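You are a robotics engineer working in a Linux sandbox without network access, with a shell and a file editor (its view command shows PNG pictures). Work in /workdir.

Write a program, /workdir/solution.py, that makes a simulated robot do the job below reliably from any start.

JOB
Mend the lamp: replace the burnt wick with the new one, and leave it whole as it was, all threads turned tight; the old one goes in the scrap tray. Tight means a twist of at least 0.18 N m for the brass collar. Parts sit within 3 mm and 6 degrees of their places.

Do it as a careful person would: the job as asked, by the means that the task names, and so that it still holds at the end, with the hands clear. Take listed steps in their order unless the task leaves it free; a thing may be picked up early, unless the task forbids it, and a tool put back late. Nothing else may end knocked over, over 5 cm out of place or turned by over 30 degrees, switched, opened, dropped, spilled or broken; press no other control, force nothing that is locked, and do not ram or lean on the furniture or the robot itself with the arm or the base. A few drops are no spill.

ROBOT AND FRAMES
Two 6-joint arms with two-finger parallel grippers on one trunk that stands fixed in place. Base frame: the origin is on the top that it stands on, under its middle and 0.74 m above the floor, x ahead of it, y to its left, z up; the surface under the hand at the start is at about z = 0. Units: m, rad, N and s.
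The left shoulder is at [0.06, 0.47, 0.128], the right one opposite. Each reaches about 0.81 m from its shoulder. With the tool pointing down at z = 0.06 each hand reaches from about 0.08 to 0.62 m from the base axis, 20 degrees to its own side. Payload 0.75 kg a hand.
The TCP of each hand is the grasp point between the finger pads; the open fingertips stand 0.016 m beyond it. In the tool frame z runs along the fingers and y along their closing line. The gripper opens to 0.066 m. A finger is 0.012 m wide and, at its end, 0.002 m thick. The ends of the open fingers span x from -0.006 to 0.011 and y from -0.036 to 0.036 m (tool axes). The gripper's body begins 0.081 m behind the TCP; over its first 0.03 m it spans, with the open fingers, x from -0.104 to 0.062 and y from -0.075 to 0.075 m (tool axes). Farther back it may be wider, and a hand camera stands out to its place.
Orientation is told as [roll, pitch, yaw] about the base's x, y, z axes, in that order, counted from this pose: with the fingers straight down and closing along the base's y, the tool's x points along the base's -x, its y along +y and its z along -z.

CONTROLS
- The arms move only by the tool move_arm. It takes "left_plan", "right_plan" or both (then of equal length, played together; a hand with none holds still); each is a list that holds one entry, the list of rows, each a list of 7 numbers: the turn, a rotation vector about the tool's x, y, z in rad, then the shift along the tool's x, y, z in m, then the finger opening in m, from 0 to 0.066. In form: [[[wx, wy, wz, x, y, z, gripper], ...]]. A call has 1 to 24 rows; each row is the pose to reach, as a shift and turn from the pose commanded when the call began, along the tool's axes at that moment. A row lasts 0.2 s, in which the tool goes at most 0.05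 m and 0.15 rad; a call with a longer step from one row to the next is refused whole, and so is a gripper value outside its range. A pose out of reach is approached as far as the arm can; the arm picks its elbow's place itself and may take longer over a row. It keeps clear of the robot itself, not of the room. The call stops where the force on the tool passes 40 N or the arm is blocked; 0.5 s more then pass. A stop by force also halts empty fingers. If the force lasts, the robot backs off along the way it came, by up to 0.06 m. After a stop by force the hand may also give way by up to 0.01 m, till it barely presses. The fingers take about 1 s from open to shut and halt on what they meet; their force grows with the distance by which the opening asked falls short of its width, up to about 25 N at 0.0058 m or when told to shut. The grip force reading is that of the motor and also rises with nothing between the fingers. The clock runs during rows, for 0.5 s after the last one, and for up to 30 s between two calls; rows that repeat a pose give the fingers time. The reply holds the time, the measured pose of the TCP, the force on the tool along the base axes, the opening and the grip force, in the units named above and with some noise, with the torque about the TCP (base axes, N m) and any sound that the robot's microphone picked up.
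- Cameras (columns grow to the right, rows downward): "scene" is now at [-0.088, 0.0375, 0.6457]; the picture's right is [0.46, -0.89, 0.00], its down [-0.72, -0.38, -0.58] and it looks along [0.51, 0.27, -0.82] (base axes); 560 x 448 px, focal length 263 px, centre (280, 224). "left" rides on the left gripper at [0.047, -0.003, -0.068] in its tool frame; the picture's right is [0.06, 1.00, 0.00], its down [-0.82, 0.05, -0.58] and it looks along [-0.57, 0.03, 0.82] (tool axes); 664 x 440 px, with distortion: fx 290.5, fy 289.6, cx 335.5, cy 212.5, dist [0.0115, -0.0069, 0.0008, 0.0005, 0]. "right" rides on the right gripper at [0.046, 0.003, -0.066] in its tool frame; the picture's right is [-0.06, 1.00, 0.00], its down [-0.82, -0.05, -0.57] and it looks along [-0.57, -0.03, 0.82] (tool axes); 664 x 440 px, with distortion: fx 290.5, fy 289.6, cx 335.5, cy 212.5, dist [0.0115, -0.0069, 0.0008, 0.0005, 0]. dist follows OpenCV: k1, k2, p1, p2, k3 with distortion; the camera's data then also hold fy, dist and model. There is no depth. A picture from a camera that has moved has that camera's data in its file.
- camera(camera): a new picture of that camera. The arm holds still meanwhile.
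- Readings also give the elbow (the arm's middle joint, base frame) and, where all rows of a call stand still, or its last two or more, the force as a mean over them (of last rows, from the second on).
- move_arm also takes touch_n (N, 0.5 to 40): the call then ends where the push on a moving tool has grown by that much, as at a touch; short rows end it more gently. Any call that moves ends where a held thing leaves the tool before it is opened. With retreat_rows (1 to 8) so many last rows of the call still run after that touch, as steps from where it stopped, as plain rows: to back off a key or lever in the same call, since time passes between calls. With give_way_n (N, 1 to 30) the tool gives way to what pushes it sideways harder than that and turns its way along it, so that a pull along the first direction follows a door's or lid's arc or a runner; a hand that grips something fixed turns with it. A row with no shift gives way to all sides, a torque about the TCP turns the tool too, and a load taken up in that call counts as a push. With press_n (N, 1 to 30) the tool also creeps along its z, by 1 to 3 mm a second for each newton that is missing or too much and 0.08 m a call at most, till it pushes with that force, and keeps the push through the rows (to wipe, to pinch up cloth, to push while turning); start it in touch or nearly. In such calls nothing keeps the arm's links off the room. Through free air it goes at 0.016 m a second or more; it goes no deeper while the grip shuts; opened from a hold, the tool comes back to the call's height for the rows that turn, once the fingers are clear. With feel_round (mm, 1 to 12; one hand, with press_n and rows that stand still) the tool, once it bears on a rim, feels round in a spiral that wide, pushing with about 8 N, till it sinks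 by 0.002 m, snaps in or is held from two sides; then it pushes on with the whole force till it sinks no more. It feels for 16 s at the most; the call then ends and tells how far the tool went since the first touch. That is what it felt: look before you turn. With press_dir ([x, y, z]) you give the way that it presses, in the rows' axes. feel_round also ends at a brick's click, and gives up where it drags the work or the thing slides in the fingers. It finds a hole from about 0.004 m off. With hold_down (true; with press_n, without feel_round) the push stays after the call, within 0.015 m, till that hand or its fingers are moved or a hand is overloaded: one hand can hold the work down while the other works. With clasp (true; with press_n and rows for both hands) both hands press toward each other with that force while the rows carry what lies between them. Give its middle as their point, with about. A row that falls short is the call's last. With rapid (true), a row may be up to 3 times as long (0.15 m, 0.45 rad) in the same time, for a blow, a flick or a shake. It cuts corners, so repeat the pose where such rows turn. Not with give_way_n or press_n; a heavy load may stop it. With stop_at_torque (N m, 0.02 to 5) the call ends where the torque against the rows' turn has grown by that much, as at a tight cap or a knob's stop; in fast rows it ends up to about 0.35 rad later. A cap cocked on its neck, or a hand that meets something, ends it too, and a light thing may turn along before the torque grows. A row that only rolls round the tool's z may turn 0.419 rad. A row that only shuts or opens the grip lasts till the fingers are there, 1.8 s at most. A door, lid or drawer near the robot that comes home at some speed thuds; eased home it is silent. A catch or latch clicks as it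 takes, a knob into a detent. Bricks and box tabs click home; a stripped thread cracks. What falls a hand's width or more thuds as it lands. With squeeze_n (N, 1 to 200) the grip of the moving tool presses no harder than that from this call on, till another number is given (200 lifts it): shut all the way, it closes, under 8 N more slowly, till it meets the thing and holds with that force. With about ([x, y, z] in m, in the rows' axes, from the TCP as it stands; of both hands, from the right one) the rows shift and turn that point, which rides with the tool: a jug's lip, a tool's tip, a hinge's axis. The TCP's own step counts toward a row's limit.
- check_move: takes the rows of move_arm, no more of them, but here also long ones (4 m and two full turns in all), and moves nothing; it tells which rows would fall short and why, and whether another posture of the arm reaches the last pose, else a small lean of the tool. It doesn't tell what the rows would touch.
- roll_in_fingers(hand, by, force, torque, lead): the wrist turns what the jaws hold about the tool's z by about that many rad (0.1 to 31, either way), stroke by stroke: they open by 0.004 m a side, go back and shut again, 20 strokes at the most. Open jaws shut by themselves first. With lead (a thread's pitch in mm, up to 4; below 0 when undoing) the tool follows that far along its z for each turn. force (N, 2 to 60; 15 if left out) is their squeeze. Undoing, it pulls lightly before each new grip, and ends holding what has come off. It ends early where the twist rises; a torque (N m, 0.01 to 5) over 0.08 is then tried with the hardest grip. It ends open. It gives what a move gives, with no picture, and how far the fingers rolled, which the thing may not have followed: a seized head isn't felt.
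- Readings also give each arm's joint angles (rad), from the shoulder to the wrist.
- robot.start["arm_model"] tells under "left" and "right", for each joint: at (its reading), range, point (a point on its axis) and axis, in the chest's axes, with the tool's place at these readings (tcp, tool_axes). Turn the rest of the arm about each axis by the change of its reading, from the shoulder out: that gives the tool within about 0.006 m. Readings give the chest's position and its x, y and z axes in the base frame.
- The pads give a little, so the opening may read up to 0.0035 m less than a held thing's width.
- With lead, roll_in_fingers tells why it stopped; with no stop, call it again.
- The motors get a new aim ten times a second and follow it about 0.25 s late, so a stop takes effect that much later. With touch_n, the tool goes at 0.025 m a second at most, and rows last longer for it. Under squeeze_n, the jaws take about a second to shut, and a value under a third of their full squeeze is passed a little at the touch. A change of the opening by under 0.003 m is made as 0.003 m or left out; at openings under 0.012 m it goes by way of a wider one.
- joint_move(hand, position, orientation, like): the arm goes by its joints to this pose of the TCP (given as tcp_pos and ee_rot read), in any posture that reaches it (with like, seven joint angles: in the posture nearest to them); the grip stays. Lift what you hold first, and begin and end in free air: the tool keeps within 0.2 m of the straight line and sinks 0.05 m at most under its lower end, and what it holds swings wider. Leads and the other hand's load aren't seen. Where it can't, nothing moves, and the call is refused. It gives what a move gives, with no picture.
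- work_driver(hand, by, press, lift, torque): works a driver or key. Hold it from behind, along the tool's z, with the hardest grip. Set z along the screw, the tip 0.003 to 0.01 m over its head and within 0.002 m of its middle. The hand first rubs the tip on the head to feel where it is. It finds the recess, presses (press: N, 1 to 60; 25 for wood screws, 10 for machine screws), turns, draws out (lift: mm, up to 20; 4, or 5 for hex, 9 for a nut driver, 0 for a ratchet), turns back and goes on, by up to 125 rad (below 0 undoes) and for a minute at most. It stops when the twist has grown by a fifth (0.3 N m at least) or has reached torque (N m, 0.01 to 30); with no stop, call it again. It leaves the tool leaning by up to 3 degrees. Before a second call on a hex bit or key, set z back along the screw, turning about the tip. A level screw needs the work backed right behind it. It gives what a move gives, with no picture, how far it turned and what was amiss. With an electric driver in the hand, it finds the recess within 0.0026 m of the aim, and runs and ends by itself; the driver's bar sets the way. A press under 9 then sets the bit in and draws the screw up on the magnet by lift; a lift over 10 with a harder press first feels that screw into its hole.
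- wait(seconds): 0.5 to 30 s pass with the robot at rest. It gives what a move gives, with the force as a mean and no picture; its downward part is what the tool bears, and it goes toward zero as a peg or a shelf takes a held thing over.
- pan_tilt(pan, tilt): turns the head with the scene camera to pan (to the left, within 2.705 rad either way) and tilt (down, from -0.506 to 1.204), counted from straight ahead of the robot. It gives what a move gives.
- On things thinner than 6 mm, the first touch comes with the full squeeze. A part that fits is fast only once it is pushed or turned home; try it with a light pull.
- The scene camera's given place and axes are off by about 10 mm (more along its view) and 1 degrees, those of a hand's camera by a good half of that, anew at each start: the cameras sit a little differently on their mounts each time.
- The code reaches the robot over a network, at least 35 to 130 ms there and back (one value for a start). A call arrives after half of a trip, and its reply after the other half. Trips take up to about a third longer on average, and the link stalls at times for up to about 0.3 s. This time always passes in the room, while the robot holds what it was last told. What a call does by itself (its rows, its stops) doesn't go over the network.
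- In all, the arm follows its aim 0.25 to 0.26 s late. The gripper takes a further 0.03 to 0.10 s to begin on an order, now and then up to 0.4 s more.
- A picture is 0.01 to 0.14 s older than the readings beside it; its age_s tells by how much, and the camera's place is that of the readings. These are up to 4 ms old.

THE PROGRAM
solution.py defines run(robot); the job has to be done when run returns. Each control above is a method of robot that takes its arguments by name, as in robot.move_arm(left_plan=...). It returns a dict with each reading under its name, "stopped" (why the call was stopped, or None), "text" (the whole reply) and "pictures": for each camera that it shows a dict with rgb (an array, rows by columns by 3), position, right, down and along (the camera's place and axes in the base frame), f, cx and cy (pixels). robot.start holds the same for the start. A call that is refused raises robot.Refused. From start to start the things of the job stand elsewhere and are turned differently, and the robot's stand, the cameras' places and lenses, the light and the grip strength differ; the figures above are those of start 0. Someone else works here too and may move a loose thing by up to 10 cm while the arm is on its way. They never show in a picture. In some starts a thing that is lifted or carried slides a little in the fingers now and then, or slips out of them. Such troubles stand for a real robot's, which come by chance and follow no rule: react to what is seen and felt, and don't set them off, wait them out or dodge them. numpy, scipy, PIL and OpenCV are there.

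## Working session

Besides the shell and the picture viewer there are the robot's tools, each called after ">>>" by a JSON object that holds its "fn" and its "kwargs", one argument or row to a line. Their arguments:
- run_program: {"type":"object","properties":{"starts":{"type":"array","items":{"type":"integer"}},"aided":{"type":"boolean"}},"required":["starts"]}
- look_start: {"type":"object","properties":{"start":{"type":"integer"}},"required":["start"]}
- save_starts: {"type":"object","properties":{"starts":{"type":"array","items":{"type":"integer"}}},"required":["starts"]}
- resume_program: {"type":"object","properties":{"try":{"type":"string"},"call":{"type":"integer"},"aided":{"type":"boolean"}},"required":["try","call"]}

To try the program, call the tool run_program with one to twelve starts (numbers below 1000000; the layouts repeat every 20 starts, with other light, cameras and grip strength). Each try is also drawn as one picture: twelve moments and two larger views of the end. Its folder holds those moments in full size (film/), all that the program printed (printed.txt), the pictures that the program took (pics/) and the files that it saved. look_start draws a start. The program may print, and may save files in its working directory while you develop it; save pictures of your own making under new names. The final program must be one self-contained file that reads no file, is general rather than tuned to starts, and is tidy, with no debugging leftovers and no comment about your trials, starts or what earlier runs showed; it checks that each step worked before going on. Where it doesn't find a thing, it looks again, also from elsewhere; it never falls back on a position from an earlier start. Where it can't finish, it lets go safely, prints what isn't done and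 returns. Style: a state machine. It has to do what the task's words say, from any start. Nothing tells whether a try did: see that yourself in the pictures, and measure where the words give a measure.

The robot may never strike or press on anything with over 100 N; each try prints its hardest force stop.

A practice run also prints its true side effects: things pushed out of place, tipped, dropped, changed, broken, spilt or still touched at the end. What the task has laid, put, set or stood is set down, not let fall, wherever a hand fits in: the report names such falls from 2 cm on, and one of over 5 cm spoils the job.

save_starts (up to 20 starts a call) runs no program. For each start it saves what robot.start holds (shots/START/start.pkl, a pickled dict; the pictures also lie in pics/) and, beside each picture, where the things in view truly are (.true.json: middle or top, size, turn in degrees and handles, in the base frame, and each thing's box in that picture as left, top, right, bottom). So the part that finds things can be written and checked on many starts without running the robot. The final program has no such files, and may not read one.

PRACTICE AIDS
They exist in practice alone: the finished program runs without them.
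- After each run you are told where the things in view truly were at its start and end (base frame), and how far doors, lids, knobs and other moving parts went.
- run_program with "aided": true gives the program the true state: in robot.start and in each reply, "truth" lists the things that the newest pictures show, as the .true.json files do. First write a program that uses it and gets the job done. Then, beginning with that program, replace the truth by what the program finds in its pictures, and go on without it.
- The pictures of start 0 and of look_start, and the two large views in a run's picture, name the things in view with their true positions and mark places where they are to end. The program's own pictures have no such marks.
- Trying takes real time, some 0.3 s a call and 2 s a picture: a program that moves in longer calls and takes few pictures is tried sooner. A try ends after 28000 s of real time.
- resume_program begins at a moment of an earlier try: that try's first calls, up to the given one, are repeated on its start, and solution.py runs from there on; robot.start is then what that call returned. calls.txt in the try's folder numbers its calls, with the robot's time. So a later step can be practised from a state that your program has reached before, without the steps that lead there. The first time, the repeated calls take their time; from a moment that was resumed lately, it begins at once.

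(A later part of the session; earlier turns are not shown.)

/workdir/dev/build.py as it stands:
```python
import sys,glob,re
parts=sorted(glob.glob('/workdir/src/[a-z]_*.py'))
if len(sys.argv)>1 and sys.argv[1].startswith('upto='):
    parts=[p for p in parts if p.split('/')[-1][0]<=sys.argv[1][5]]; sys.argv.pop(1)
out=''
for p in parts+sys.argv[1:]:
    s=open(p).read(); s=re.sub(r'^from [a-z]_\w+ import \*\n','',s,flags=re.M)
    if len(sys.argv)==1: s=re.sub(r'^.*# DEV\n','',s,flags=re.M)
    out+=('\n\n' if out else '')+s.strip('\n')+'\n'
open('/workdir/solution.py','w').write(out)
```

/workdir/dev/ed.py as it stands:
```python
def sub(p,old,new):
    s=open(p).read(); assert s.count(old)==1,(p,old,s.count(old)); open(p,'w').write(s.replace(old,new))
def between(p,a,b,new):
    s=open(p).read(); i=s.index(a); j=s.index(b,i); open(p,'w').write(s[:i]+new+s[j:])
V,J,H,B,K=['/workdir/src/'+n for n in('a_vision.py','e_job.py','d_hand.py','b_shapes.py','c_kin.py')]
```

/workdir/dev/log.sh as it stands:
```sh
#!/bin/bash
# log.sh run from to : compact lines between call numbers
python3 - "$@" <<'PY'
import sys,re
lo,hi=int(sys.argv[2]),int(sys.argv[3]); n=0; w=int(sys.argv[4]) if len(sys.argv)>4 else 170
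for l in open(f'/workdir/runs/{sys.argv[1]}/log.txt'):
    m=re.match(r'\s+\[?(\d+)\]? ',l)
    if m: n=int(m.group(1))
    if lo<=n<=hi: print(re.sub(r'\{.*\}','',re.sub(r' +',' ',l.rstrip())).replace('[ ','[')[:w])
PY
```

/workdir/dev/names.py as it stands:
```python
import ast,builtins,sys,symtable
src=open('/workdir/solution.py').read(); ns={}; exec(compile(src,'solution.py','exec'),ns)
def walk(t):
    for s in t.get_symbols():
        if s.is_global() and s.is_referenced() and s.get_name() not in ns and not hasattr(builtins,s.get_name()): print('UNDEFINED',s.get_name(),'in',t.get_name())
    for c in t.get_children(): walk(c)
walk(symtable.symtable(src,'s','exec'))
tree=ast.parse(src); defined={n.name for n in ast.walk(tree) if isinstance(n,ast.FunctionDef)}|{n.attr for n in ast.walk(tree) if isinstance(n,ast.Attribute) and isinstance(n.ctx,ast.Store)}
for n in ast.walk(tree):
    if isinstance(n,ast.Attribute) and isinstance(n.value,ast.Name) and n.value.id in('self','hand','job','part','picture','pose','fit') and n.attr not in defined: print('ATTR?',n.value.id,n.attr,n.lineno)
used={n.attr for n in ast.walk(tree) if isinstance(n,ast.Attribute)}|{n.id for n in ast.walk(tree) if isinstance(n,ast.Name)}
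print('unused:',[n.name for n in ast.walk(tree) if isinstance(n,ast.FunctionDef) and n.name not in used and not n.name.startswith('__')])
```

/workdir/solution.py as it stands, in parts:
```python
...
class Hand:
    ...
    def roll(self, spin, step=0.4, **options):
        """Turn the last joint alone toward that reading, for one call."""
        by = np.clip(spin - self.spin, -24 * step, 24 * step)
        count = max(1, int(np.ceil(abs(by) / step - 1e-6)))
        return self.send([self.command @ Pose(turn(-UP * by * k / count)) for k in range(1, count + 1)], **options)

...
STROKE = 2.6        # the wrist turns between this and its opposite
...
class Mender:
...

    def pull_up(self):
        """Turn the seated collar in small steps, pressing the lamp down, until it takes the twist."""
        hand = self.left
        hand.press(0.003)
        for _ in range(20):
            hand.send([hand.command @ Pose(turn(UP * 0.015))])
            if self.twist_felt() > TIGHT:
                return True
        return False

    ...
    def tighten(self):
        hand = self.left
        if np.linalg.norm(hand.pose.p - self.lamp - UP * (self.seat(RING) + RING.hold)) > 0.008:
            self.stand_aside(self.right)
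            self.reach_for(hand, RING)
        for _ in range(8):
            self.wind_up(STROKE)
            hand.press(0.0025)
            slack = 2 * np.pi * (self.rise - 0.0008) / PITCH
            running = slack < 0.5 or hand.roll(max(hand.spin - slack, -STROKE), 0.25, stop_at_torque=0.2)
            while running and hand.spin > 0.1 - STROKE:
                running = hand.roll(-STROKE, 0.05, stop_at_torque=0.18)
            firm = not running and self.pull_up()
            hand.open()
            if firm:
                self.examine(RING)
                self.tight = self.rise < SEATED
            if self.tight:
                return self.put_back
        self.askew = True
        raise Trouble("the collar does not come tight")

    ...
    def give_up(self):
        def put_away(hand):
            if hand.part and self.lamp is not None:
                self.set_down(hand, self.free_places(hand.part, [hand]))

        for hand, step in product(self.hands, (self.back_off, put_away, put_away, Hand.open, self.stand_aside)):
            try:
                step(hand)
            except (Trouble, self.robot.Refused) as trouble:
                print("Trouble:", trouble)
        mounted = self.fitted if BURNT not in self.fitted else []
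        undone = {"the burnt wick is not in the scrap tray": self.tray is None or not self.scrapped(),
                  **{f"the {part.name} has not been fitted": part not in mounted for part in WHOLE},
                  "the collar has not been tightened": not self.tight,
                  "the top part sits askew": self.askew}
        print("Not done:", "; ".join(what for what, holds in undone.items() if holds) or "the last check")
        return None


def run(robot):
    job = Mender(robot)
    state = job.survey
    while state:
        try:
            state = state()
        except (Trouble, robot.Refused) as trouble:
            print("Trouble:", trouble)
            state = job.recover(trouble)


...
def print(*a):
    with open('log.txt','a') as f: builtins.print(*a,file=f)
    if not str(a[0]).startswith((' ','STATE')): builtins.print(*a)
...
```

>>> {"fn": "run_program", "kwargs": {
  "starts": [51,52,53,54,55,56,57,58,59,60,61,62],
  "aided": true
}}

```text
start 51: the program ran to its end; ended at 529 s after 422 calls; force stops 0; side effects: none; picture: runs/034_start51/film.png
truly, at the start (base frame, m): new wick middle [0.087, -0.101, 0.034], turned -23.0 degrees; flame cone middle [0.295, 0.15, 0.124], turned -90.0 degrees; glass chimney middle [0.295, 0.15, 0.174], turned -90.0 degrees; brass collar middle [0.295, 0.15, 0.105], turned -90.0 degrees; lamp scrap top [0.255, 0.46, 0.004], turned -90.0 degrees; scrap tray middle [0.255, 0.46, 0.011], turned -90.0 degrees; leaflet middle [0.507, 0.194, 0.133], turned -93.0 degrees; oil lamp base middle [0.295, 0.15, 0.05], turned -90.0 degrees; wick holder middle [0.235, -0.15, 0.017], turned -90.0 degrees
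truly, at the end (base frame, m): flame cone middle [0.296, 0.15, 0.124], turned -90.0 degrees; glass chimney middle [0.295, 0.15, 0.174], turned -90.0 degrees; brass collar middle [0.296, 0.15, 0.105], turned -97.0 degrees; burnt wick middle [0.25, 0.459, 0.038], turned -39.0 degrees; lamp scrap top [0.255, 0.46, 0.004], turned -90.0 degrees; scrap tray middle [0.255, 0.46, 0.011], turned -90.0 degrees; oil lamp base middle [0.296, 0.15, 0.05], turned -178.0 degrees; wick holder middle [0.235, -0.15, 0.017], turned -90.0 degrees; leaflet middle [0.507, 0.194, 0.133], turned -93.0 degrees
The lamp is whole again with its new wick, and the burnt one is in the scrap tray.

start 52: the program ran to its end; ended at 422 s after 349 calls; force stops 0; side effects: none; picture: runs/034_start52/film.png
truly, at the start (base frame, m): new wick middle [0.272, -0.01, 0.034], turned -175.0 degrees; flame cone middle [0.295, 0.15, 0.124], turned -90.0 degrees; glass chimney middle [0.295, 0.15, 0.174], turned -90.0 degrees; brass collar middle [0.295, 0.15, 0.105], turned -90.0 degrees; lamp scrap top [0.255, 0.46, 0.004], turned -90.0 degrees; scrap tray middle [0.255, 0.46, 0.011], turned -90.0 degrees; leaflet middle [0.553, 0.175, 0.133], turned -93.0 degrees; oil lamp base middle [0.295, 0.15, 0.05], turned -90.0 degrees; wick holder middle [0.235, -0.15, 0.017], turned -90.0 degrees
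truly, at the end (base frame, m): flame cone middle [0.294, 0.15, 0.124], turned -91.0 degrees; glass chimney middle [0.295, 0.151, 0.174], turned -92.0 degrees; brass collar middle [0.295, 0.151, 0.105], turned -5.0 degrees; burnt wick middle [0.255, 0.461, 0.038], turned -41.0 degrees; lamp scrap top [0.255, 0.46, 0.004], turned -90.0 degrees; scrap tray middle [0.255, 0.46, 0.011], turned -90.0 degrees; oil lamp base middle [0.295, 0.151, 0.05], turned -90.0 degrees; wick holder middle [0.235, -0.15, 0.017], turned -90.0 degrees
The lamp is whole again with its new wick, and the burnt one is in the scrap tray.

start 53: the program ran to its end; ended at 489 s after 414 calls; force stops 0; side effects: none; picture: runs/034_start53/film.png
truly, at the start (base frame, m): new wick middle [0.226, -0.041, 0.034], turned -169.0 degrees; flame cone middle [0.295, 0.15, 0.124], turned -90.0 degrees; glass chimney middle [0.295, 0.15, 0.174], turned -90.0 degrees; brass collar middle [0.295, 0.15, 0.105], turned -90.0 degrees; lamp scrap top [0.255, 0.46, 0.004], turned -90.0 degrees; scrap tray middle [0.255, 0.46, 0.011], turned -90.0 degrees; oil lamp base middle [0.295, 0.15, 0.05], turned -90.0 degrees; leaflet middle [0.555, 0.176, 0.133], turned -84.0 degrees; wick holder middle [0.235, -0.15, 0.017], turned -90.0 degrees
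truly, at the end (base frame, m): flame cone middle [0.295, 0.151, 0.124], turned -90.0 degrees; glass chimney middle [0.295, 0.151, 0.174], turned -90.0 degrees; brass collar middle [0.296, 0.15, 0.105], turned -2.0 degrees; burnt wick middle [0.258, 0.461, 0.038], turned -38.0 degrees; lamp scrap top [0.255, 0.46, 0.004], turned -90.0 degrees; scrap tray middle [0.255, 0.46, 0.011], turned -90.0 degrees; oil lamp base middle [0.296, 0.15, 0.05], turned -89.0 degrees; wick holder middle [0.235, -0.15, 0.017], turned -90.0 degrees
The lamp is whole again with its new wick, and the burnt one is in the scrap tray.

start 54: the program ran to its end; ended at 515 s after 430 calls; force stops 0; side effects: none; picture: runs/034_start54/film.png
truly, at the start (base frame, m): new wick middle [0.326, -0.093, 0.034], turned 10.0 degrees; flame cone middle [0.295, 0.15, 0.124], turned -90.0 degrees; glass chimney middle [0.295, 0.15, 0.174], turned -90.0 degrees; brass collar middle [0.295, 0.15, 0.105], turned -90.0 degrees; burnt wick middle [0.295, 0.15, 0.106], turned -90.0 degrees; lamp scrap top [0.255, 0.46, 0.004], turned -90.0 degrees; scrap tray middle [0.255, 0.46, 0.011], turned -90.0 degrees; oil lamp base middle [0.295, 0.15, 0.05], turned -90.0 degrees; leaflet middle [0.574, 0.152, 0.133], turned -82.0 degrees; wick holder middle [0.235, -0.15, 0.017], turned -90.0 degrees
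truly, at the end (base frame, m): flame cone middle [0.295, 0.149, 0.124], turned -90.0 degrees; glass chimney middle [0.295, 0.149, 0.174], turned -90.0 degrees; brass collar middle [0.296, 0.149, 0.105], turned -85.0 degrees; burnt wick middle [0.256, 0.462, 0.038], turned -38.0 degrees; lamp scrap top [0.255, 0.46, 0.004], turned -90.0 degrees; scrap tray middle [0.255, 0.46, 0.011], turned -90.0 degrees; oil lamp base middle [0.296, 0.149, 0.05], turned -89.0 degrees; wick holder middle [0.235, -0.15, 0.017], turned -90.0 degrees
The lamp is whole again with its new wick, and the burnt one is in the scrap tray.

start 55: the program ran to its end; ended at 462 s after 378 calls; force stops 0; side effects: none; picture: runs/034_start55/film.png
truly, at the start (base frame, m): new wick middle [0.151, -0.008, 0.034], turned -63.0 degrees; flame cone middle [0.295, 0.05, 0.124], turned -90.0 degrees; glass chimney middle [0.295, 0.05, 0.174], turned -90.0 degrees; brass collar middle [0.295, 0.05, 0.105], turned -90.0 degrees; burnt wick middle [0.295, 0.05, 0.106], turned -90.0 degrees; lamp scrap top [0.255, 0.36, 0.004], turned -90.0 degrees; oil lamp base middle [0.295, 0.05, 0.05], turned -90.0 degrees; leaflet middle [0.517, 0.181, 0.133], turned -100.0 degrees; scrap tray middle [0.255, 0.36, 0.011], turned -90.0 degrees; wick holder middle [0.235, -0.25, 0.017], turned -90.0 degrees
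truly, at the end (base frame, m): flame cone middle [0.295, 0.051, 0.124], turned -90.0 degrees; glass chimney middle [0.295, 0.05, 0.174], turned -90.0 degrees; brass collar middle [0.295, 0.051, 0.105], turned 4.0 degrees; burnt wick middle [0.256, 0.361, 0.038], turned -57.0 degrees; lamp scrap top [0.255, 0.36, 0.004], turned -90.0 degrees; scrap tray middle [0.255, 0.36, 0.011], turned -90.0 degrees; leaflet middle [0.517, 0.181, 0.133], turned -100.0 degrees; wick holder middle [0.235, -0.25, 0.017], turned -90.0 degrees; oil lamp base middle [0.295, 0.051, 0.05], turned -89.0 degrees
The lamp is whole again with its new wick, and the burnt one is in the scrap tray.

start 56: the program ran to its end; ended at 450 s after 359 calls; force stops 0; side effects: none; picture: runs/034_start56/film.png
truly, at the start (base frame, m): new wick middle [0.189, -0.011, 0.034], turned 133.0 degrees; flame cone middle [0.295, 0.15, 0.124], turned -90.0 degrees; glass chimney middle [0.295, 0.15, 0.174], turned -90.0 degrees; brass collar middle [0.295, 0.15, 0.105], turned -90.0 degrees; burnt wick middle [0.295, 0.15, 0.106], turned -90.0 degrees; lamp scrap top [0.255, 0.46, 0.004], turned -90.0 degrees; oil lamp base middle [0.295, 0.15, 0.05], turned -90.0 degrees; scrap tray middle [0.255, 0.46, 0.011], turned -90.0 degrees; leaflet middle [0.526, 0.19, 0.133], turned -98.0 degrees; wick holder middle [0.235, -0.15, 0.017], turned -90.0 degrees
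truly, at the end (base frame, m): flame cone middle [0.294, 0.151, 0.124], turned -91.0 degrees; glass chimney middle [0.294, 0.15, 0.174], turned -90.0 degrees; brass collar middle [0.294, 0.151, 0.105], turned 12.0 degrees; burnt wick middle [0.254, 0.458, 0.038], turned -42.0 degrees; lamp scrap top [0.255, 0.46, 0.004], turned -90.0 degrees; scrap tray middle [0.255, 0.46, 0.011], turned -90.0 degrees; oil lamp base middle [0.294, 0.151, 0.05], turned -90.0 degrees; leaflet middle [0.526, 0.19, 0.133], turned -98.0 degrees; wick holder middle [0.235, -0.15, 0.017], turned -90.0 degrees
The lamp is whole again with its new wick, and the burnt one is in the scrap tray.

start 57: the program ran to its end; ended at 499 s after 399 calls; force stops 0; side effects: none; picture: runs/034_start57/film.png
truly, at the start (base frame, m): new wick middle [0.092, -0.024, 0.034], turned 27.0 degrees; flame cone middle [0.295, 0.15, 0.124], turned -90.0 degrees; glass chimney middle [0.295, 0.15, 0.174], turned -90.0 degrees; brass collar middle [0.295, 0.15, 0.105], turned -90.0 degrees; burnt wick middle [0.295, 0.15, 0.106], turned -90.0 degrees; lamp scrap top [0.255, 0.46, 0.004], turned -90.0 degrees; oil lamp base middle [0.295, 0.15, 0.05], turned -90.0 degrees; scrap tray middle [0.255, 0.46, 0.011], turned -90.0 degrees; leaflet middle [0.563, 0.211, 0.133], turned -96.0 degrees; wick holder middle [0.235, -0.15, 0.017], turned -90.0 degrees
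truly, at the end (base frame, m): flame cone middle [0.294, 0.151, 0.124], turned -96.0 degrees; glass chimney middle [0.295, 0.151, 0.174], turned -90.0 degrees; brass collar middle [0.295, 0.15, 0.105], turned -5.0 degrees; burnt wick middle [0.252, 0.462, 0.038], turned -39.0 degrees; lamp scrap top [0.255, 0.46, 0.004], turned -90.0 degrees; scrap tray middle [0.255, 0.46, 0.011], turned -90.0 degrees; oil lamp base middle [0.295, 0.15, 0.05], turned -91.0 degrees; wick holder middle [0.235, -0.15, 0.017], turned -90.0 degrees; leaflet middle [0.563, 0.211, 0.133], turned -96.0 degrees
The lamp is whole again with its new wick, and the burnt one is in the scrap tray.

start 58: the program ran to its end; ended at 450 s after 363 calls; force stops 0; side effects: none; picture: runs/034_start58/film.png
truly, at the start (base frame, m): new wick middle [0.183, -0.013, 0.034], turned 135.0 degrees; flame cone middle [0.295, 0.15, 0.124], turned -90.0 degrees; glass chimney middle [0.295, 0.15, 0.174], turned -90.0 degrees; brass collar middle [0.295, 0.15, 0.105], turned -90.0 degrees; burnt wick middle [0.295, 0.15, 0.106], turned -90.0 degrees; lamp scrap top [0.255, 0.46, 0.004], turned -90.0 degrees; oil lamp base middle [0.295, 0.15, 0.05], turned -90.0 degrees; scrap tray middle [0.255, 0.46, 0.011], turned -90.0 degrees; leaflet middle [0.538, 0.165, 0.133], turned -104.0 degrees; wick holder middle [0.235, -0.15, 0.017], turned -90.0 degrees
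truly, at the end (base frame, m): flame cone middle [0.295, 0.149, 0.124], turned -90.0 degrees; glass chimney middle [0.294, 0.15, 0.174], turned -90.0 degrees; brass collar middle [0.295, 0.15, 0.105], turned 49.0 degrees; burnt wick middle [0.252, 0.46, 0.038], turned -39.0 degrees; lamp scrap top [0.255, 0.46, 0.004], turned -90.0 degrees; scrap tray middle [0.255, 0.46, 0.011], turned -90.0 degrees; oil lamp base middle [0.295, 0.15, 0.05], turned -87.0 degrees; wick holder middle [0.235, -0.15, 0.017], turned -90.0 degrees
The lamp is whole again with its new wick, and the burnt one is in the scrap tray.

start 59: the program ran to its end; ended at 533 s after 410 calls; force stops 0; side effects: none; picture: runs/034_start59/film.png
truly, at the start (base frame, m): new wick middle [0.315, -0.063, 0.034], turned 20.0 degrees; flame cone middle [0.295, 0.05, 0.124], turned -90.0 degrees; glass chimney middle [0.295, 0.05, 0.174], turned -90.0 degrees; brass collar middle [0.295, 0.05, 0.105], turned -90.0 degrees; burnt wick middle [0.295, 0.05, 0.106], turned -90.0 degrees; lamp scrap top [0.255, 0.36, 0.004], turned -90.0 degrees; oil lamp base middle [0.295, 0.05, 0.05], turned -90.0 degrees; scrap tray middle [0.255, 0.36, 0.011], turned -90.0 degrees; leaflet middle [0.518, 0.173, 0.133], turned -83.0 degrees; wick holder middle [0.235, -0.25, 0.017], turned -90.0 degrees
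truly, at the end (base frame, m): flame cone middle [0.296, 0.051, 0.124], turned -89.0 degrees; glass chimney middle [0.296, 0.05, 0.174], turned -89.0 degrees; brass collar middle [0.296, 0.05, 0.105], turned -11.0 degrees; burnt wick middle [0.252, 0.359, 0.038], turned -58.0 degrees; lamp scrap top [0.255, 0.36, 0.004], turned -90.0 degrees; scrap tray middle [0.255, 0.36, 0.011], turned -90.0 degrees; wick holder middle [0.235, -0.25, 0.017], turned -90.0 degrees; leaflet middle [0.518, 0.173, 0.133], turned -83.0 degrees; oil lamp base middle [0.296, 0.05, 0.05], turned -91.0 degrees
The lamp is whole again with its new wick, and the burnt one is in the scrap tray.

start 60: the program ran to its end; ended at 430 s after 364 calls; force stops 0; side effects: none; picture: runs/034_start60/film.png
truly, at the start (base frame, m): new wick middle [0.294, 0.007, 0.034], turned -172.0 degrees; flame cone middle [0.295, 0.15, 0.124], turned -90.0 degrees; glass chimney middle [0.295, 0.15, 0.174], turned -90.0 degrees; brass collar middle [0.295, 0.15, 0.105], turned -90.0 degrees; burnt wick middle [0.295, 0.15, 0.106], turned -90.0 degrees; lamp scrap top [0.255, 0.46, 0.004], turned -90.0 degrees; scrap tray middle [0.255, 0.46, 0.011], turned -90.0 degrees; oil lamp base middle [0.295, 0.15, 0.05], turned -90.0 degrees; leaflet middle [0.513, 0.164, 0.133], turned -97.0 degrees; wick holder middle [0.235, -0.15, 0.017], turned -90.0 degrees
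truly, at the end (base frame, m): flame cone middle [0.294, 0.151, 0.124], turned -92.0 degrees; glass chimney middle [0.294, 0.151, 0.174], turned -90.0 degrees; brass collar middle [0.294, 0.151, 0.105], turned 10.0 degrees; burnt wick middle [0.255, 0.459, 0.038], turned -45.0 degrees; lamp scrap top [0.255, 0.46, 0.004], turned -90.0 degrees; scrap tray middle [0.255, 0.46, 0.011], turned -90.0 degrees; oil lamp base middle [0.294, 0.151, 0.05], turned -89.0 degrees; leaflet middle [0.513, 0.164, 0.133], turned -97.0 degrees; wick holder middle [0.235, -0.15, 0.017], turned -90.0 degrees
The lamp is whole again with its new wick, and the burnt one is in the scrap tray.

start 61: the program ran to its end; ended at 486 s after 400 calls; force stops 0; side effects: none; picture: runs/034_start61/film.png
truly, at the start (base frame, m): new wick middle [0.178, -0.118, 0.034], turned -92.0 degrees; flame cone middle [0.295, 0.05, 0.124], turned -90.0 degrees; glass chimney middle [0.295, 0.05, 0.174], turned -90.0 degrees; brass collar middle [0.295, 0.05, 0.105], turned -90.0 degrees; burnt wick middle [0.295, 0.05, 0.106], turned -90.0 degrees; lamp scrap top [0.255, 0.36, 0.004], turned -90.0 degrees; oil lamp base middle [0.295, 0.05, 0.05], turned -90.0 degrees; scrap tray middle [0.255, 0.36, 0.011], turned -90.0 degrees; leaflet middle [0.56, 0.157, 0.133], turned -104.0 degrees; wick holder middle [0.235, -0.25, 0.017], turned -90.0 degrees
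truly, at the end (base frame, m): flame cone middle [0.293, 0.05, 0.124], turned -90.0 degrees; glass chimney middle [0.294, 0.05, 0.174], turned -91.0 degrees; brass collar middle [0.294, 0.049, 0.105], turned 6.0 degrees; burnt wick middle [0.254, 0.36, 0.038], turned -59.0 degrees; lamp scrap top [0.255, 0.36, 0.004], turned -90.0 degrees; scrap tray middle [0.255, 0.36, 0.011], turned -90.0 degrees; wick holder middle [0.235, -0.25, 0.017], turned -90.0 degrees; oil lamp base middle [0.294, 0.049, 0.05], turned -90.0 degrees; leaflet middle [0.56, 0.157, 0.133], turned -104.0 degrees
The lamp is whole again with its new wick, and the burnt one is in the scrap tray.

start 62: the program ran to its end; ended at 435 s after 363 calls; force stops 0; side effects: none; picture: runs/034_start62/film.png
truly, at the start (base frame, m): new wick middle [0.208, 0.009, 0.034], turned 133.0 degrees; flame cone middle [0.295, 0.15, 0.124], turned -90.0 degrees; glass chimney middle [0.295, 0.15, 0.174], turned -90.0 degrees; brass collar middle [0.295, 0.15, 0.105], turned -90.0 degrees; lamp scrap top [0.255, 0.46, 0.004], turned -90.0 degrees; scrap tray middle [0.255, 0.46, 0.011], turned -90.0 degrees; oil lamp base middle [0.295, 0.15, 0.05], turned -90.0 degrees; leaflet middle [0.559, 0.186, 0.133], turned -91.0 degrees
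truly, at the end (base frame, m): flame cone middle [0.295, 0.151, 0.124], turned -95.0 degrees; glass chimney middle [0.296, 0.15, 0.174], turned -91.0 degrees; brass collar middle [0.295, 0.151, 0.105], turned 11.0 degrees; burnt wick middle [0.255, 0.461, 0.038], turned -45.0 degrees; lamp scrap top [0.255, 0.46, 0.004], turned -90.0 degrees; scrap tray middle [0.255, 0.46, 0.011], turned -90.0 degrees; oil lamp base middle [0.295, 0.151, 0.05], turned -88.0 degrees
The lamp is whole again with its new wick, and the burnt one is in the scrap tray.
```

```bash
cd /workdir && dev/sum.sh 034 | grep -E "==|slide|TROUBLE" ; dev/log.sh 034_start51 0 430 230 | grep -E "BASE\(|STATE" | cut -c1-230 | head -70
```

```text
== 034_start51
== 034_start52
== 034_start53
== 034_start54
== 034_start55
== 034_start56
== 034_start57
== 034_start58
== 034_start59
== 034_start60
== 034_start61
== 034_start62
STATE survey call 0
 TRUE NEW(87, -101) z0 y-23 t0 | CONE(295, 150) z107 y-90 t0 | CHIM(295, 150) z107 y-90 t0 | COL(295, 150) z91 y-90 t0 | TRAY(255, 460) z0 y-90 t0 | BASE(295, 150) z0 y-90 t0
STATE lift_off call 1
STATE park call 14
STATE lift_off call 29
STATE park call 38
STATE unscrew call 53
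 77 l unscrew.roll n=21 p=[291.3 152.6 109.5] ax=[0.8 -0.1] s=2.59 gap=52.0 b=-4.0 tz=-0.05 | COL(295, 152) z92 y-162 t0 | OLD(295, 152) z72 y-88 t0 | BASE(295, 152) z0 y-88 t0
 96 l wind_up.shut n=1 p=[292.3 152.3 113.2] ax=[0.9 -0.8] s=-2.59 gap=53.4 b=-4.4 tz=-0.05  | OLD(295, 152) z72 y-87 t0 | BASE(295, 152) z0 y-87 t0
 97 l unscrew.roll n=21 p=[292.1 153.0 112.7] ax=[0.8 -0.5] s=2.59 gap=51.8 b=-3.7 tz=0.01 | COL(295, 153) z96 y79 t0 | OLD(295, 153) z72 y-87 t0 | BASE(295, 153) z0 y-87 t0
 99 l unscrew n=3 p=[290.7 155.0 112.7] ax=[0.6 0.1] s=2.59 gap=51.8 b=-12.7 tz=0.00 | COL(294, 155) z96 y79 t0 | OLD(294, 155) z72 y-89 t0 | BASE(294, 155) z0 y-89 t0
 101 l unscrew n=1 p=[291.5 153.7 112.6] ax=[0.7 -0.3] s=2.59 gap=51.8 b=-2.0 tz=0.01 | COL(294, 153) z96 y79 t0 | OLD(294, 153) z72 y-88 t0 | BASE(294, 153) z0 y-88 t0
 109 l unscrew.roll n=21 p=[292.1 153.7 118.0] ax=[0.3 -0.2] s=2.59 gap=53.8 b=-3.2 tz=-0.02 | COL(295, 154) z96 y18 t1 | BASE(294, 154) z0 y-88 t0
STATE park call 114
STATE lift_off call 129
 139 l grasp.shut n=1 p=[291.8 150.6 124.0] ax=[-0.2 0.1] s=0.01 gap=13.4 b=-3.5 tz=0.01  | BASE(294, 153) z0 y-88 t0
STATE scrap call 140
STATE pick_up call 158
STATE pass_on call 171
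STATE pick_up call 187
STATE fit call 199
STATE pick_up call 233
STATE fit call 243
STATE tighten call 270
 283 l tighten.roll n=21 p=[289.6 153.8 109.7] ax=[-1.4 1.4] s=-2.59 gap=51.5 b=-1.1 tz=0.03  | NEW(294, 154) z72 y22 t0 | COL(294, 154) z94 y142 t0 | BASE(294, 154) z0 y-88 t0
 308 l tighten.roll n=24 p=[291.4 156.0 105.8] ax=[-0.3 0.1] s=-2.16 gap=51.5 b=-1.1 tz=0.38  | NEW(295, 156) z72 y-43 t0 | COL(295, 156) z91 y-71 t0 | BASE(295, 156) z0 y-152 t0
 309 l tighten.roll n=9 p=[290.4 155.8 104.7] ax=[-0.3 0.3] s=-2.59 gap=51.2 b=-2.4 tz=0.42  | NEW(294, 156) z72 y-67 t0 | COL(294, 156) z91 y-96 t0 | BASE(294, 156) z0 y-177 t0
 319 l tighten.roll n=24 p=[290.7 155.4 112.4] ax=[-0.3 -0.6] s=2.57 gap=54.1 b=-3.9 tz=-0.11 stopped in row 3 (left hand): the torque grew by the amount  | NEW(294, 156) z72 y-68 t0 | COL(294, 156) z91 y-97 t0 | BASE(294, 156) z0
 324 l pull_up.twist_felt n=3 p=[290.7 155.4 112.3] ax=[-0.2 -0.5] s=2.58 gap=54.1 b=3.0 tz=0.15 | COL(294, 155) z91 y-97 t0 | BASE(294, 155) z0 y-178 t0
STATE put_back call 330
 337 l put_back.settle n=2 p=[291.5 153.4 111.7] ax=[-0.2 -0.1] s=0.02 gap=53.8 b=-0.2 tz=-0.07 | NEW(294, 154) z72 y-68 t0 | COL(294, 154) z91 y-97 t0 | BASE(294, 154) z0 y-178 t0
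 338 l put_back.settle n=2 p=[293.3 150.2 111.8] ax=[0.2 -0.6] s=0.02 gap=53.8 b=1.6 tz=-0.01 | NEW(296, 150) z72 y-68 t0 | COL(296, 150) z91 y-97 t0 | BASE(296, 150) z0 y-178 t0
STATE pick_up call 344
STATE fit call 354
STATE pick_up call 384
STATE fit call 394
STATE finish call 419
```

```bash
cd /workdir && dev/log.sh 034_start51 270 332 230 | grep -v "BASE m=" | cut -c1-215; grep -E " (28[0-9]|29[0-9]|30[0-9]|31[0-9]) l tighten.roll" runs/034_start51/log.txt | sed 's/.*\({.*}\).*/\1/'
```

```text
 270 l fit.open n=1 p=[290.4 153.4 118.3] ax=[-0.4 1.1] s=2.61 gap=65.8 b=-4.3 tz=-0.06
STATE tighten call 270
 271 l wind_up.roll n=1 p=[290.1 153.0 118.4] ax=[-0.5 1.1] s=2.60 gap=65.8 b=-4.5 tz=0.01
 [272] COLLAR m=0.67 s=0.67 n=718 at=[290.6 154.0 97.5] d=[-0.4 0.4 0.6] tilt=[-0.1 -0.2]
 273 l shut.relax n=1 p=[290.2 153.0 118.8] ax=[-0.5 1.1] s=2.60 gap=65.8 b=-3.7 tz=-0.01
 274 l wind_up.shut n=1 p=[290.5 153.6 119.0] ax=[-0.7 1.2] s=2.60 gap=53.8 b=-1.5 tz=-0.01  | COL(294, 154) z97 y19 t0
 275 l tighten.press n=1 p=[290.8 153.2 118.8] ax=[-0.7 1.0] s=2.60 gap=53.8 b=3.9 tz=0.01 | COL(294, 153) z97 y19 t0
 276 l tighten.roll n=21 p=[290.5 153.5 116.6] ax=[-0.7 1.1] s=-2.59 gap=53.8 b=0.0 tz=0.07  | COL(294, 153) z95 y82 t0
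 277 l tighten.open n=1 p=[290.4 153.4 116.6] ax=[-0.7 1.1] s=-2.59 gap=65.8 b=-3.5 tz=0.01
 278 l wind_up.roll n=13 p=[290.2 154.5 113.6] ax=[-1.1 1.4] s=2.58 gap=65.8 b=-1.9 tz=0.06
 [279] COLLAR m=0.64 s=0.66 n=748 at=[290.6 154.2 96.0] d=[1.2 -3.1 -2.7] tilt=[0.0 -0.4]
 280 l shut.relax n=1 p=[289.9 154.8 113.5] ax=[-1.3 1.5] s=2.59 gap=65.8 b=-3.8 tz=0.01
 281 l wind_up.shut n=1 p=[290.3 154.8 113.4] ax=[-1.4 1.4] s=2.58 gap=52.6 b=-4.3 tz=0.02  | COL(294, 153) z95 y81 t0
 282 l tighten.press n=1 p=[290.3 154.7 113.2] ax=[-1.4 1.4] s=2.58 gap=52.3 b=5.3 tz=0.06
 283 l tighten.roll n=21 p=[289.6 153.8 109.7] ax=[-1.4 1.4] s=-2.59 gap=51.5 b=-1.1 tz=0.03  | NEW(294, 154) z72 y22 t0 | COL(294, 154) z94 y142 t0 | BASE(294, 154) z0 y-88 t0
 284 l tighten.open n=1 p=[289.5 153.7 109.7] ax=[-1.4 1.4] s=-2.60 gap=65.9 b=-4.1 tz=-0.01
 285 l wind_up.roll n=13 p=[289.5 155.1 108.1] ax=[-1.7 1.7] s=2.59 gap=65.9 b=-2.6 tz=0.05
 [286] COLLAR m=0.64 s=0.65 n=762 at=[290.0 154.5 94.5] d=[0.3 -2.7 -2.0] tilt=[0.0 -0.5]
 287 l wind_up.settle n=1 p=[290.6 154.1 114.3] ax=[-0.4 0.3] s=2.60 gap=65.9 b=-1.1 tz=0.02
 288 l wind_up.settle n=1 p=[290.0 153.5 114.1] ax=[-0.0 -0.1] s=2.61 gap=65.9 b=-1.4 tz=0.04
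 [289] COLLAR m=0.65 s=0.66 n=728 at=[290.2 154.1 94.3] d=[-0.4 0.3 1.6] tilt=[-0.1 -0.4]
 290 l shut.relax n=1 p=[290.4 153.0 114.0] ax=[0.1 -0.4] s=2.61 gap=65.9 b=-1.7 tz=0.03
 291 l wind_up.shut n=1 p=[290.3 153.2 113.9] ax=[0.1 -0.3] s=2.61 gap=53.8 b=-4.1 tz=-0.01 
 292 l tighten.press n=1 p=[290.3 153.2 113.8] ax=[0.1 -0.4] s=2.61 gap=53.8 b=6.5 tz=0.00
 293 l tighten.roll n=21 p=[290.6 153.7 110.5] ax=[0.2 -0.5] s=-2.59 gap=52.3 b=-3.5 tz=0.08  | NEW(293, 154) z72 y22 t0 | COL(294, 154) z92 y-157 t0
 294 l tighten.open n=1 p=[290.6 153.8 110.1] ax=[0.3 -0.4] s=-2.60 gap=65.9 b=-2.4 tz=-0.01 | NEW(294, 154) z72 y22 t0
 295 l wind_up.roll n=13 p=[290.3 153.6 109.5] ax=[0.2 -0.3] s=2.59 gap=65.9 b=-1.5 tz=0.02
 [296] COLLAR m=0.59 s=0.62 n=756 at=[290.2 154.1 92.5] d=[0.7 -3.7 -3.0] tilt=[-0.1 -0.4]
 297 l wind_up.settle n=1 p=[290.4 153.2 112.8] ax=[0.0 -0.1] s=2.60 gap=65.9 b=-4.6 tz=-0.05
 298 l wind_up.settle n=1 p=[290.3 154.7 110.8] ax=[0.1 0.1] s=2.61 gap=65.9 b=-1.1 tz=0.05
 299 l wind_up.settle n=1 p=[290.4 153.1 114.0] ax=[-0.0 -0.1] s=2.61 gap=65.9 b=-4.9 tz=-0.02
 300 l wind_up.settle n=1 p=[291.0 153.9 112.3] ax=[0.2 -0.0] s=2.60 gap=65.9 b=-1.2 tz=0.07
 [301] COLLAR m=0.65 s=0.67 n=696 at=[290.2 154.5 92.4] d=[0.8 -3.6 0.2] tilt=[0.0 -0.6]
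 302 l shut.relax n=1 p=[290.4 154.0 112.0] ax=[-0.0 0.0] s=2.60 gap=65.9 b=-4.3 tz=0.00
 303 l wind_up.shut n=1 p=[290.5 154.0 112.0] ax=[0.1 0.0] s=2.60 gap=53.9 b=-3.6 tz=0.03 
 304 l tighten.press n=1 p=[290.5 153.9 111.9] ax=[0.2 -0.1] s=2.61 gap=53.9 b=9.2 tz=0.04
 305 l tighten.roll n=24 p=[290.1 153.9 111.4] ax=[0.1 -0.2] s=1.41 gap=53.8 b=4.8 tz=0.05  | COL(294, 154) z92 y134 t0
 306 l tighten.roll n=24 p=[290.3 153.8 110.9] ax=[0.0 -0.3] s=0.21 gap=53.8 b=3.7 tz=0.10  | COL(294, 154) z91 y65 t0
 307 l tighten.roll n=24 p=[290.1 153.6 109.2] ax=[-0.0 -0.3] s=-0.96 gap=52.3 b=1.6 tz=0.34  | NEW(293, 154) z72 y22 t0 | COL(294, 154) z91 y-3 t0
 308 l tighten.roll n=24 p=[291.4 156.0 105.8] ax=[-0.3 0.1] s=-2.16 gap=51.5 b=-1.1 tz=0.38  | NEW(295, 156) z72 y-43 t0 | COL(295, 156) z91 y-71 t0 | BASE(295, 156) z0 y-152 t0
 309 l tighten.roll n=9 p=[290.4 155.8 104.7] ax=[-0.3 0.3] s=-2.59 gap=51.2 b=-2.4 tz=0.42  | NEW(294, 156) z72 y-67 t0 | COL(294, 156) z91 y-96 t0 | BASE(294, 156) z0 y-177 t0
 310 l tighten.open n=1 p=[290.5 155.8 104.7] ax=[-0.2 0.5] s=-2.64 gap=65.9 b=-2.6 tz=0.02
 311 l wind_up.roll n=14 p=[289.8 154.8 104.6] ax=[-0.2 0.2] s=2.59 gap=65.9 b=-3.8 tz=0.00
 [312] COLLAR m=0.65 s=0.67 n=712 at=[290.3 156.7 91.5] d=[0.7 -3.8 -1.8] tilt=[-0.0 -0.6]
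 313 l wind_up.settle n=1 p=[291.1 157.0 110.9] ax=[0.0 -0.0] s=2.60 gap=65.9 b=-7.7 tz=0.02
 314 l wind_up.settle n=1 p=[291.0 156.2 112.3] ax=[-0.1 -0.2] s=2.59 gap=65.9 b=-5.1 tz=-0.01
 [315] COLLAR m=0.63 s=0.65 n=676 at=[290.2 156.7 91.3] d=[1.0 -3.6 0.7] tilt=[-0.0 -0.7]
 316 l shut.relax n=1 p=[290.4 155.7 112.6] ax=[-0.1 -0.3] s=2.59 gap=65.9 b=-2.7 tz=-0.02
 317 l wind_up.shut n=1 p=[290.4 155.7 112.5] ax=[-0.3 -0.3] s=2.59 gap=54.1 b=-0.9 tz=0.01 
 318 l tighten.press n=1 p=[290.5 155.7 112.5] ax=[-0.3 -0.3] s=2.59 gap=54.1 b=7.4 tz=0.01
 319 l tighten.roll n=24 p=[290.7 155.4 112.4] ax=[-0.3 -0.6] s=2.57 gap=54.1 b=-3.9 tz=-0.11 stopped in row 3 (left hand): the torque grew by the amount  | NEW(294, 156) z72 y-68 t0 | COL(294, 156) z91 y-97 t0 | BA
 320 l pull_up.press n=1 p=[290.7 155.4 112.4] ax=[-0.3 -0.6] s=2.57 gap=54.1 b=0.7 tz=-0.04
 321 l tighten.pull_up n=1 p=[290.7 155.4 112.3] ax=[-0.2 -0.5] s=2.58 gap=54.1 b=0.8 tz=0.06
 322 l pull_up.twist_felt n=3 p=[290.7 155.4 112.3] ax=[-0.2 -0.5] s=2.58 gap=54.1 b=2.9 tz=0.05
 323 l tighten.pull_up n=1 p=[290.7 155.4 112.3] ax=[-0.2 -0.5] s=2.58 gap=54.1 b=3.0 tz=0.18
 324 l pull_up.twist_felt n=3 p=[290.7 155.4 112.3] ax=[-0.2 -0.5] s=2.58 gap=54.1 b=3.0 tz=0.15 | COL(294, 155) z91 y-97 t0 | BASE(294, 155) z0 y-178 t0
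 325 l tighten.pull_up n=1 p=[290.7 155.3 112.3] ax=[-0.2 -0.5] s=2.58 gap=54.1 b=4.0 tz=0.28
 326 l pull_up.twist_felt n=3 p=[290.7 155.3 112.3] ax=[-0.2 -0.6] s=2.58 gap=54.1 b=3.2 tz=0.28
 327 l tighten.pull_up n=1 p=[290.7 155.3 112.3] ax=[-0.2 -0.6] s=2.58 gap=54.1 b=3.6 tz=0.45
 328 l pull_up.twist_felt n=3 p=[290.8 155.3 112.3] ax=[-0.2 -0.6] s=2.58 gap=54.1 b=2.9 tz=0.41
 329 l tighten.open n=1 p=[291.6 155.1 111.8] ax=[0.1 -0.8] s=2.53 gap=65.9 b=-1.2 tz=0.04
 [330] COLLAR m=0.65 s=0.65 n=682 at=[290.5 156.8 91.2] d=[-0.4 0.2 1.3] tilt=[0.0 -0.8]
STATE put_back call 330
 331 l put_back.roll n=7 p=[291.5 155.1 111.5] ax=[0.1 -0.9] s=0.01 gap=65.9 b=-2.5 tz=0.01
 [332] COLLAR m=0.65 s=0.66 n=690 at=[290.8 155.7 91.3] d=[0.2 -1.1 -0.3] tilt=[0.4 -0.7]
{'stop_at_torque': 0.2}
{'stop_at_torque': 0.2}
{'stop_at_torque': 0.18}
{'stop_at_torque': 0.18}
{'stop_at_torque': 0.18}
{'stop_at_torque': 0.18}
{'stop_at_torque': 0.18}
{'stop_at_torque': 0.18}
```

```bash
cd /workdir && for r in 031 034; do for d in runs/${r}_*; do echo "$(basename $d) $(grep -E 'tighten.roll|tighten.twist_felt' $d/log.txt | sed -E 's/.* l tighten.(roll|twist_felt) n=([0-9]+) .* s=([-0-9.]+) gap=([0-9.]+) b=([-0-9.]+) tz=([-0-9.]+) (stopped)?.*/[\1 n\2 s\3 g\4 t\6 \7]/; s/roll //; s/twist_felt n3/F/; s/stopped/STOP/' | tr '\n' ' ')"; done; done | cut -c1-330
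```

```text
031_start39 [n21 s-2.59 g53.8 t0.02 ] [n21 s-2.59 g54.0 t0.02 ] [n21 s-2.59 g54.0 t0.02 ] [n8 s0.74 g52.1 t0.07 ] [n24 s-0.46 g51.9 t0.07 ] [n24 s-0.69 g51.9 t-0.13 STOP] 
031_start40 
031_start41 [n21 s-2.59 g53.8 t0.00 ] [n21 s-2.59 g53.8 t0.04 ] [n21 s-2.59 g54.0 t0.08 ] [n6 s1.34 g53.0 t0.06 ] [n24 s0.14 g53.0 t0.08 ] [n24 s-1.03 g52.8 t-0.01 STOP] 
031_start42 [n21 s-2.58 g53.8 t0.08 ] [n21 s-2.59 g53.8 t0.02 ] [n21 s-2.59 g53.8 t0.02 ] [n10 s0.19 g53.8 t-0.02 ] [n24 s-0.99 g53.8 t0.24 ] [n24 s-1.09 g53.8 t-0.29 STOP] 
031_start43 [n21 s-2.58 g53.7 t0.07 ] [n21 s-2.59 g51.8 t0.04 ] [n20 s-2.30 g53.7 t-0.03 ] [n6 s-2.60 g53.7 t0.00 ] [n18 s-1.14 g53.7 t-0.35 STOP] 
031_start44 [n21 s-2.60 g53.7 t0.01 ] [n21 s-2.59 g53.7 t0.06 ] [n21 s-2.59 g52.0 t0.02 ] [n6 s1.35 g54.0 t0.01 ] [n24 s0.15 g53.7 t0.07 ] [n24 s-0.69 g53.7 t-0.17 STOP] 
031_start45 [n21 s-2.58 g53.6 t0.04 ] [n21 s-2.59 g54.0 t0.04 ] [n21 s-2.60 g54.0 t0.01 ] [n24 s1.41 g54.4 t0.04 ] [n24 s0.21 g54.4 t0.07 ] [n24 s-0.98 g54.4 t0.15 ] [n24 s-1.06 g54.4 t-0.12 STOP] 
031_start46 [n21 s-2.59 g54.0 t0.02 ] [n21 s-2.60 g54.0 t0.00 ] [n21 s-2.59 g54.0 t0.01 ] [n16 s-1.07 g54.0 t-0.30 STOP] 
031_start47 [n21 s-2.59 g53.9 t0.06 ] [n21 s-2.59 g52.2 t0.09 ] [n21 s-2.59 g52.2 t0.02 ] [n4 s1.67 g53.9 t0.01 ] [n24 s0.46 g53.9 t0.02 ] [n24 s-0.74 g53.9 t0.04 ] [n24 s-1.04 g53.9 t-0.02 STOP] 
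031_start48 [n21 s-2.59 g53.6 t0.04 ] [n21 s-2.59 g53.9 t0.03 ] [n21 s-2.59 g53.9 t0.05 ] [n15 s-1.07 g52.8 t0.03 STOP] 
031_start49 [n21 s-2.59 g54.0 t0.05 ] [n21 s-2.59 g53.8 t0.00 ] [n21 s-2.59 g51.8 t0.02 ] [n8 s0.85 g54.0 t0.08 ] [n24 s-0.35 g54.0 t0.02 ] [n24 s-1.03 g54.0 t-0.05 STOP] 
031_start50 [n21 s-2.59 g53.7 t0.02 ] [n21 s-2.60 g53.8 t0.03 ] [n21 s-2.60 g53.8 t0.00 ] [n10 s0.24 g53.9 t0.00 ] [n24 s-0.94 g53.8 t0.25 ] [n24 s-1.04 g53.9 t-0.33 STOP] 
034_start51 [n21 s-2.59 g53.8 t0.07 ] [n21 s-2.59 g51.5 t0.03 ] [n21 s-2.59 g52.3 t0.08 ] [n24 s1.41 g53.8 t0.05 ] [n24 s0.21 g53.8 t0.10 ] [n24 s-0.96 g52.3 t0.34 ] [n24 s-2.16 g51.5 t0.38 ] [n9 s-2.59 g51.2 t0.42 ] [n24 s2.57 g54.1 t-0.11 STOP] 
034_start52 [n21 s-2.59 g53.5 t0.08 ] [n21 s-2.58 g53.7 t0.08 ] [n21 s-2.59 g52.0 t-0.02 ] [n6 s1.22 g53.7 t0.01 ] [n24 s0.02 g53.7 t0.01 ] [n24 s-1.00 g53.7 t-0.17 STOP] 
034_start53 [n21 s-2.59 g53.8 t0.05 ] [n21 s-2.59 g51.9 t0.06 ] [n21 s-2.60 g51.9 t0.02 ] [n11 s0.09 g53.8 t0.00 ] [n24 s-1.01 g53.8 t-0.17 STOP] 
034_start54 [n21 s-2.59 g54.8 t0.06 ] [n21 s-2.59 g55.1 t-0.02 ] [n21 s-2.59 g53.6 t0.07 ] [n7 s1.04 g55.1 t0.04 ] [n24 s-0.17 g55.1 t0.02 ] [n24 s-0.94 g55.1 t-0.15 STOP] 
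034_start55 [n21 s-2.59 g52.3 t0.06 ] [n21 s-2.59 g53.8 t0.00 ] [n21 s-2.48 g51.9 t0.02 ] [n3 s-2.60 g51.9 t0.05 ] [n4 s1.80 g53.8 t0.04 ] [n24 s0.60 g53.8 t0.02 ] [n24 s-0.59 g53.8 t0.02 ] [n24 s-0.75 g53.8 t-0.15 STOP] 
034_start56 [n21 s-2.59 g53.6 t0.10 ] [n21 s-2.59 g53.6 t0.05 ] [n21 s-2.59 g53.6 t0.09 ] [n5 s1.58 g51.8 t0.04 ] [n24 s0.38 g51.4 t0.05 ] [n24 s-0.69 g51.4 t-0.14 STOP] 
034_start57 [n21 s-2.59 g53.7 t0.03 ] [n21 s-2.59 g53.7 t0.03 ] [n21 s-2.59 g53.9 t0.03 ] [n12 s-0.27 g53.9 t0.03 ] [n24 s-1.03 g53.9 t-0.20 STOP] 
034_start58 [n21 s-2.59 g54.0 t0.09 ] [n21 s-2.60 g52.5 t0.02 ] [n21 s-2.59 g53.7 t0.00 ] [n8 s0.83 g54.0 t0.07 ] [n24 s-0.38 g54.0 t0.01 ] [n24 s-1.13 g54.0 t-0.23 STOP] 
034_start59 [n21 s-2.59 g53.9 t0.01 ] [n21 s-2.59 g53.9 t0.05 ] [n21 s-2.59 g52.1 t0.06 ] [n3 s1.93 g53.9 t0.04 ] [n24 s0.72 g53.9 t0.06 ] [n24 s-0.48 g53.9 t0.06 ] [n24 s-0.99 g53.9 t-0.05 STOP] 
034_start60 [n21 s-2.59 g53.9 t0.05 ] [n21 s-2.58 g53.9 t0.09 ] [n21 s-2.59 g51.9 t0.06 ] [n13 s-0.48 g54.0 t0.09 ] [n24 s-0.74 g54.0 t-0.20 STOP] 
034_start61 [n21 s-2.60 g53.8 t-0.02 ] [n21 s-2.59 g54.0 t0.04 ] [n21 s-2.60 g54.2 t0.05 ] [n3 s1.93 g54.8 t0.08 ] [n24 s0.74 g54.8 t0.06 ] [n24 s-0.47 g54.8 t0.05 ] [n24 s-0.76 g54.8 t-0.18 STOP] 
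034_start62 [n21 s-2.59 g52.4 t0.03 ] [n21 s-2.59 g53.7 t0.07 ] [n21 s-2.59 g52.7 t0.02 ] [n7 s0.89 g54.4 t0.04 ] [n24 s-0.31 g54.1 t0.03 ] [n24 s-0.82 g54.4 t-0.19 STOP] 
```

```bash
cd /workdir/dev && cat > /tmp/e.py <<'EOF'
from ed import *
sub(J,'''            running = slack < 0.5 or hand.roll(max(hand.spin - slack, -STROKE), 0.25, stop_at_torque=0.2)
            while running and hand.spin > 0.1 - STROKE:
                running = hand.roll(-STROKE, 0.05, stop_at_torque=0.18)
''','''            running = slack < 0.5 or self.run_down(max(hand.spin - slack, -STROKE), 0.25)
            while running and hand.spin > 0.1 - STROKE:
                running = self.run_down(-STROKE, 0.05)
''')
sub(J,'''    def pull_up(self):
''','''    def run_down(self, spin, step):
        """Turn the gripped collar down its thread. Tells whether it still runs freely."""
        return self.left.roll(spin, step, stop_at_torque=0.18) and self.left.torque[2] < 0.14

    def pull_up(self):
''')
sub(J,'''        except (Trouble, robot.Refused) as trouble:
            print("Trouble:", trouble)
            state = job.recover''','''        except (Trouble, robot.Refused, ValueError) as trouble:
            print("Trouble:", trouble)
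            state = job.recover''')
sub(J,'''            except (Trouble, self.robot.Refused) as trouble:''','''            except (Trouble, self.robot.Refused, ValueError) as trouble:''')
EOF
PYTHONPATH=. python3 /tmp/e.py && cd .. && python3 dev/build.py && awk 'length>120{print FILENAME": "FNR": "length}' solution.py; python3 dev/names.py; grep -nE "LOG|DEV|open\(|pickle|truth" solution.py | grep -v "hand.open\|def open"; python3 -m pyflakes solution.py 2>/dev/null; sed -n 1,60p solution.py
```

```text
solution.py: 890: 121
UNDEFINED self in top
UNDEFINED part in top
unused: []
from itertools import product

import cv2
import numpy as np
from scipy.spatial.transform import Rotation

UP = np.array([0.0, 0.0, 1.0])


# ---------------------------------------------------------------- geometry

def unit(v):
    return v / (np.linalg.norm(v, axis=-1, keepdims=True) + 1e-12)


def turn(vector):
    return Rotation.from_rotvec(vector).as_matrix()


def turn_of(matrix):
    return Rotation.from_matrix(matrix).as_rotvec()


def swing(a, b):
    """The shortest turn that takes direction a to direction b."""
    a, b = unit(a), unit(b)
    normal = np.cross(a, b)
    if np.linalg.norm(normal) < 1e-9 and a @ b < 0:
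        return turn(np.pi * unit(np.cross(a, [a[1] + 0.3, a[2] + 0.5, a[0]])))
    return turn(unit(normal) * np.arctan2(np.linalg.norm(normal), a @ b))


def angle(a, b):
    return float(np.arccos(np.clip(unit(a) @ unit(b), -1, 1)))


class Pose:
    """A rigid motion: a turn R, then a shift p."""

    def __init__(self, R=np.eye(3), p=(0, 0, 0)):
        self.R, self.p = np.array(R, float), np.array(p, float)

    def __matmul__(self, other):
        return Pose(self.R @ other.R, self.R @ other.p + self.p)

    def __call__(self, points):
        return np.asarray(points) @ self.R.T + self.p

    @property
    def inv(self):
        return Pose(self.R.T, -self.R.T @ self.p)

    @property
    def axis(self):
        return self.R[:, 2]

    def shifted(self, by):
        return Pose(self.R, self.p + by)

    def turned(self, R, about):
```

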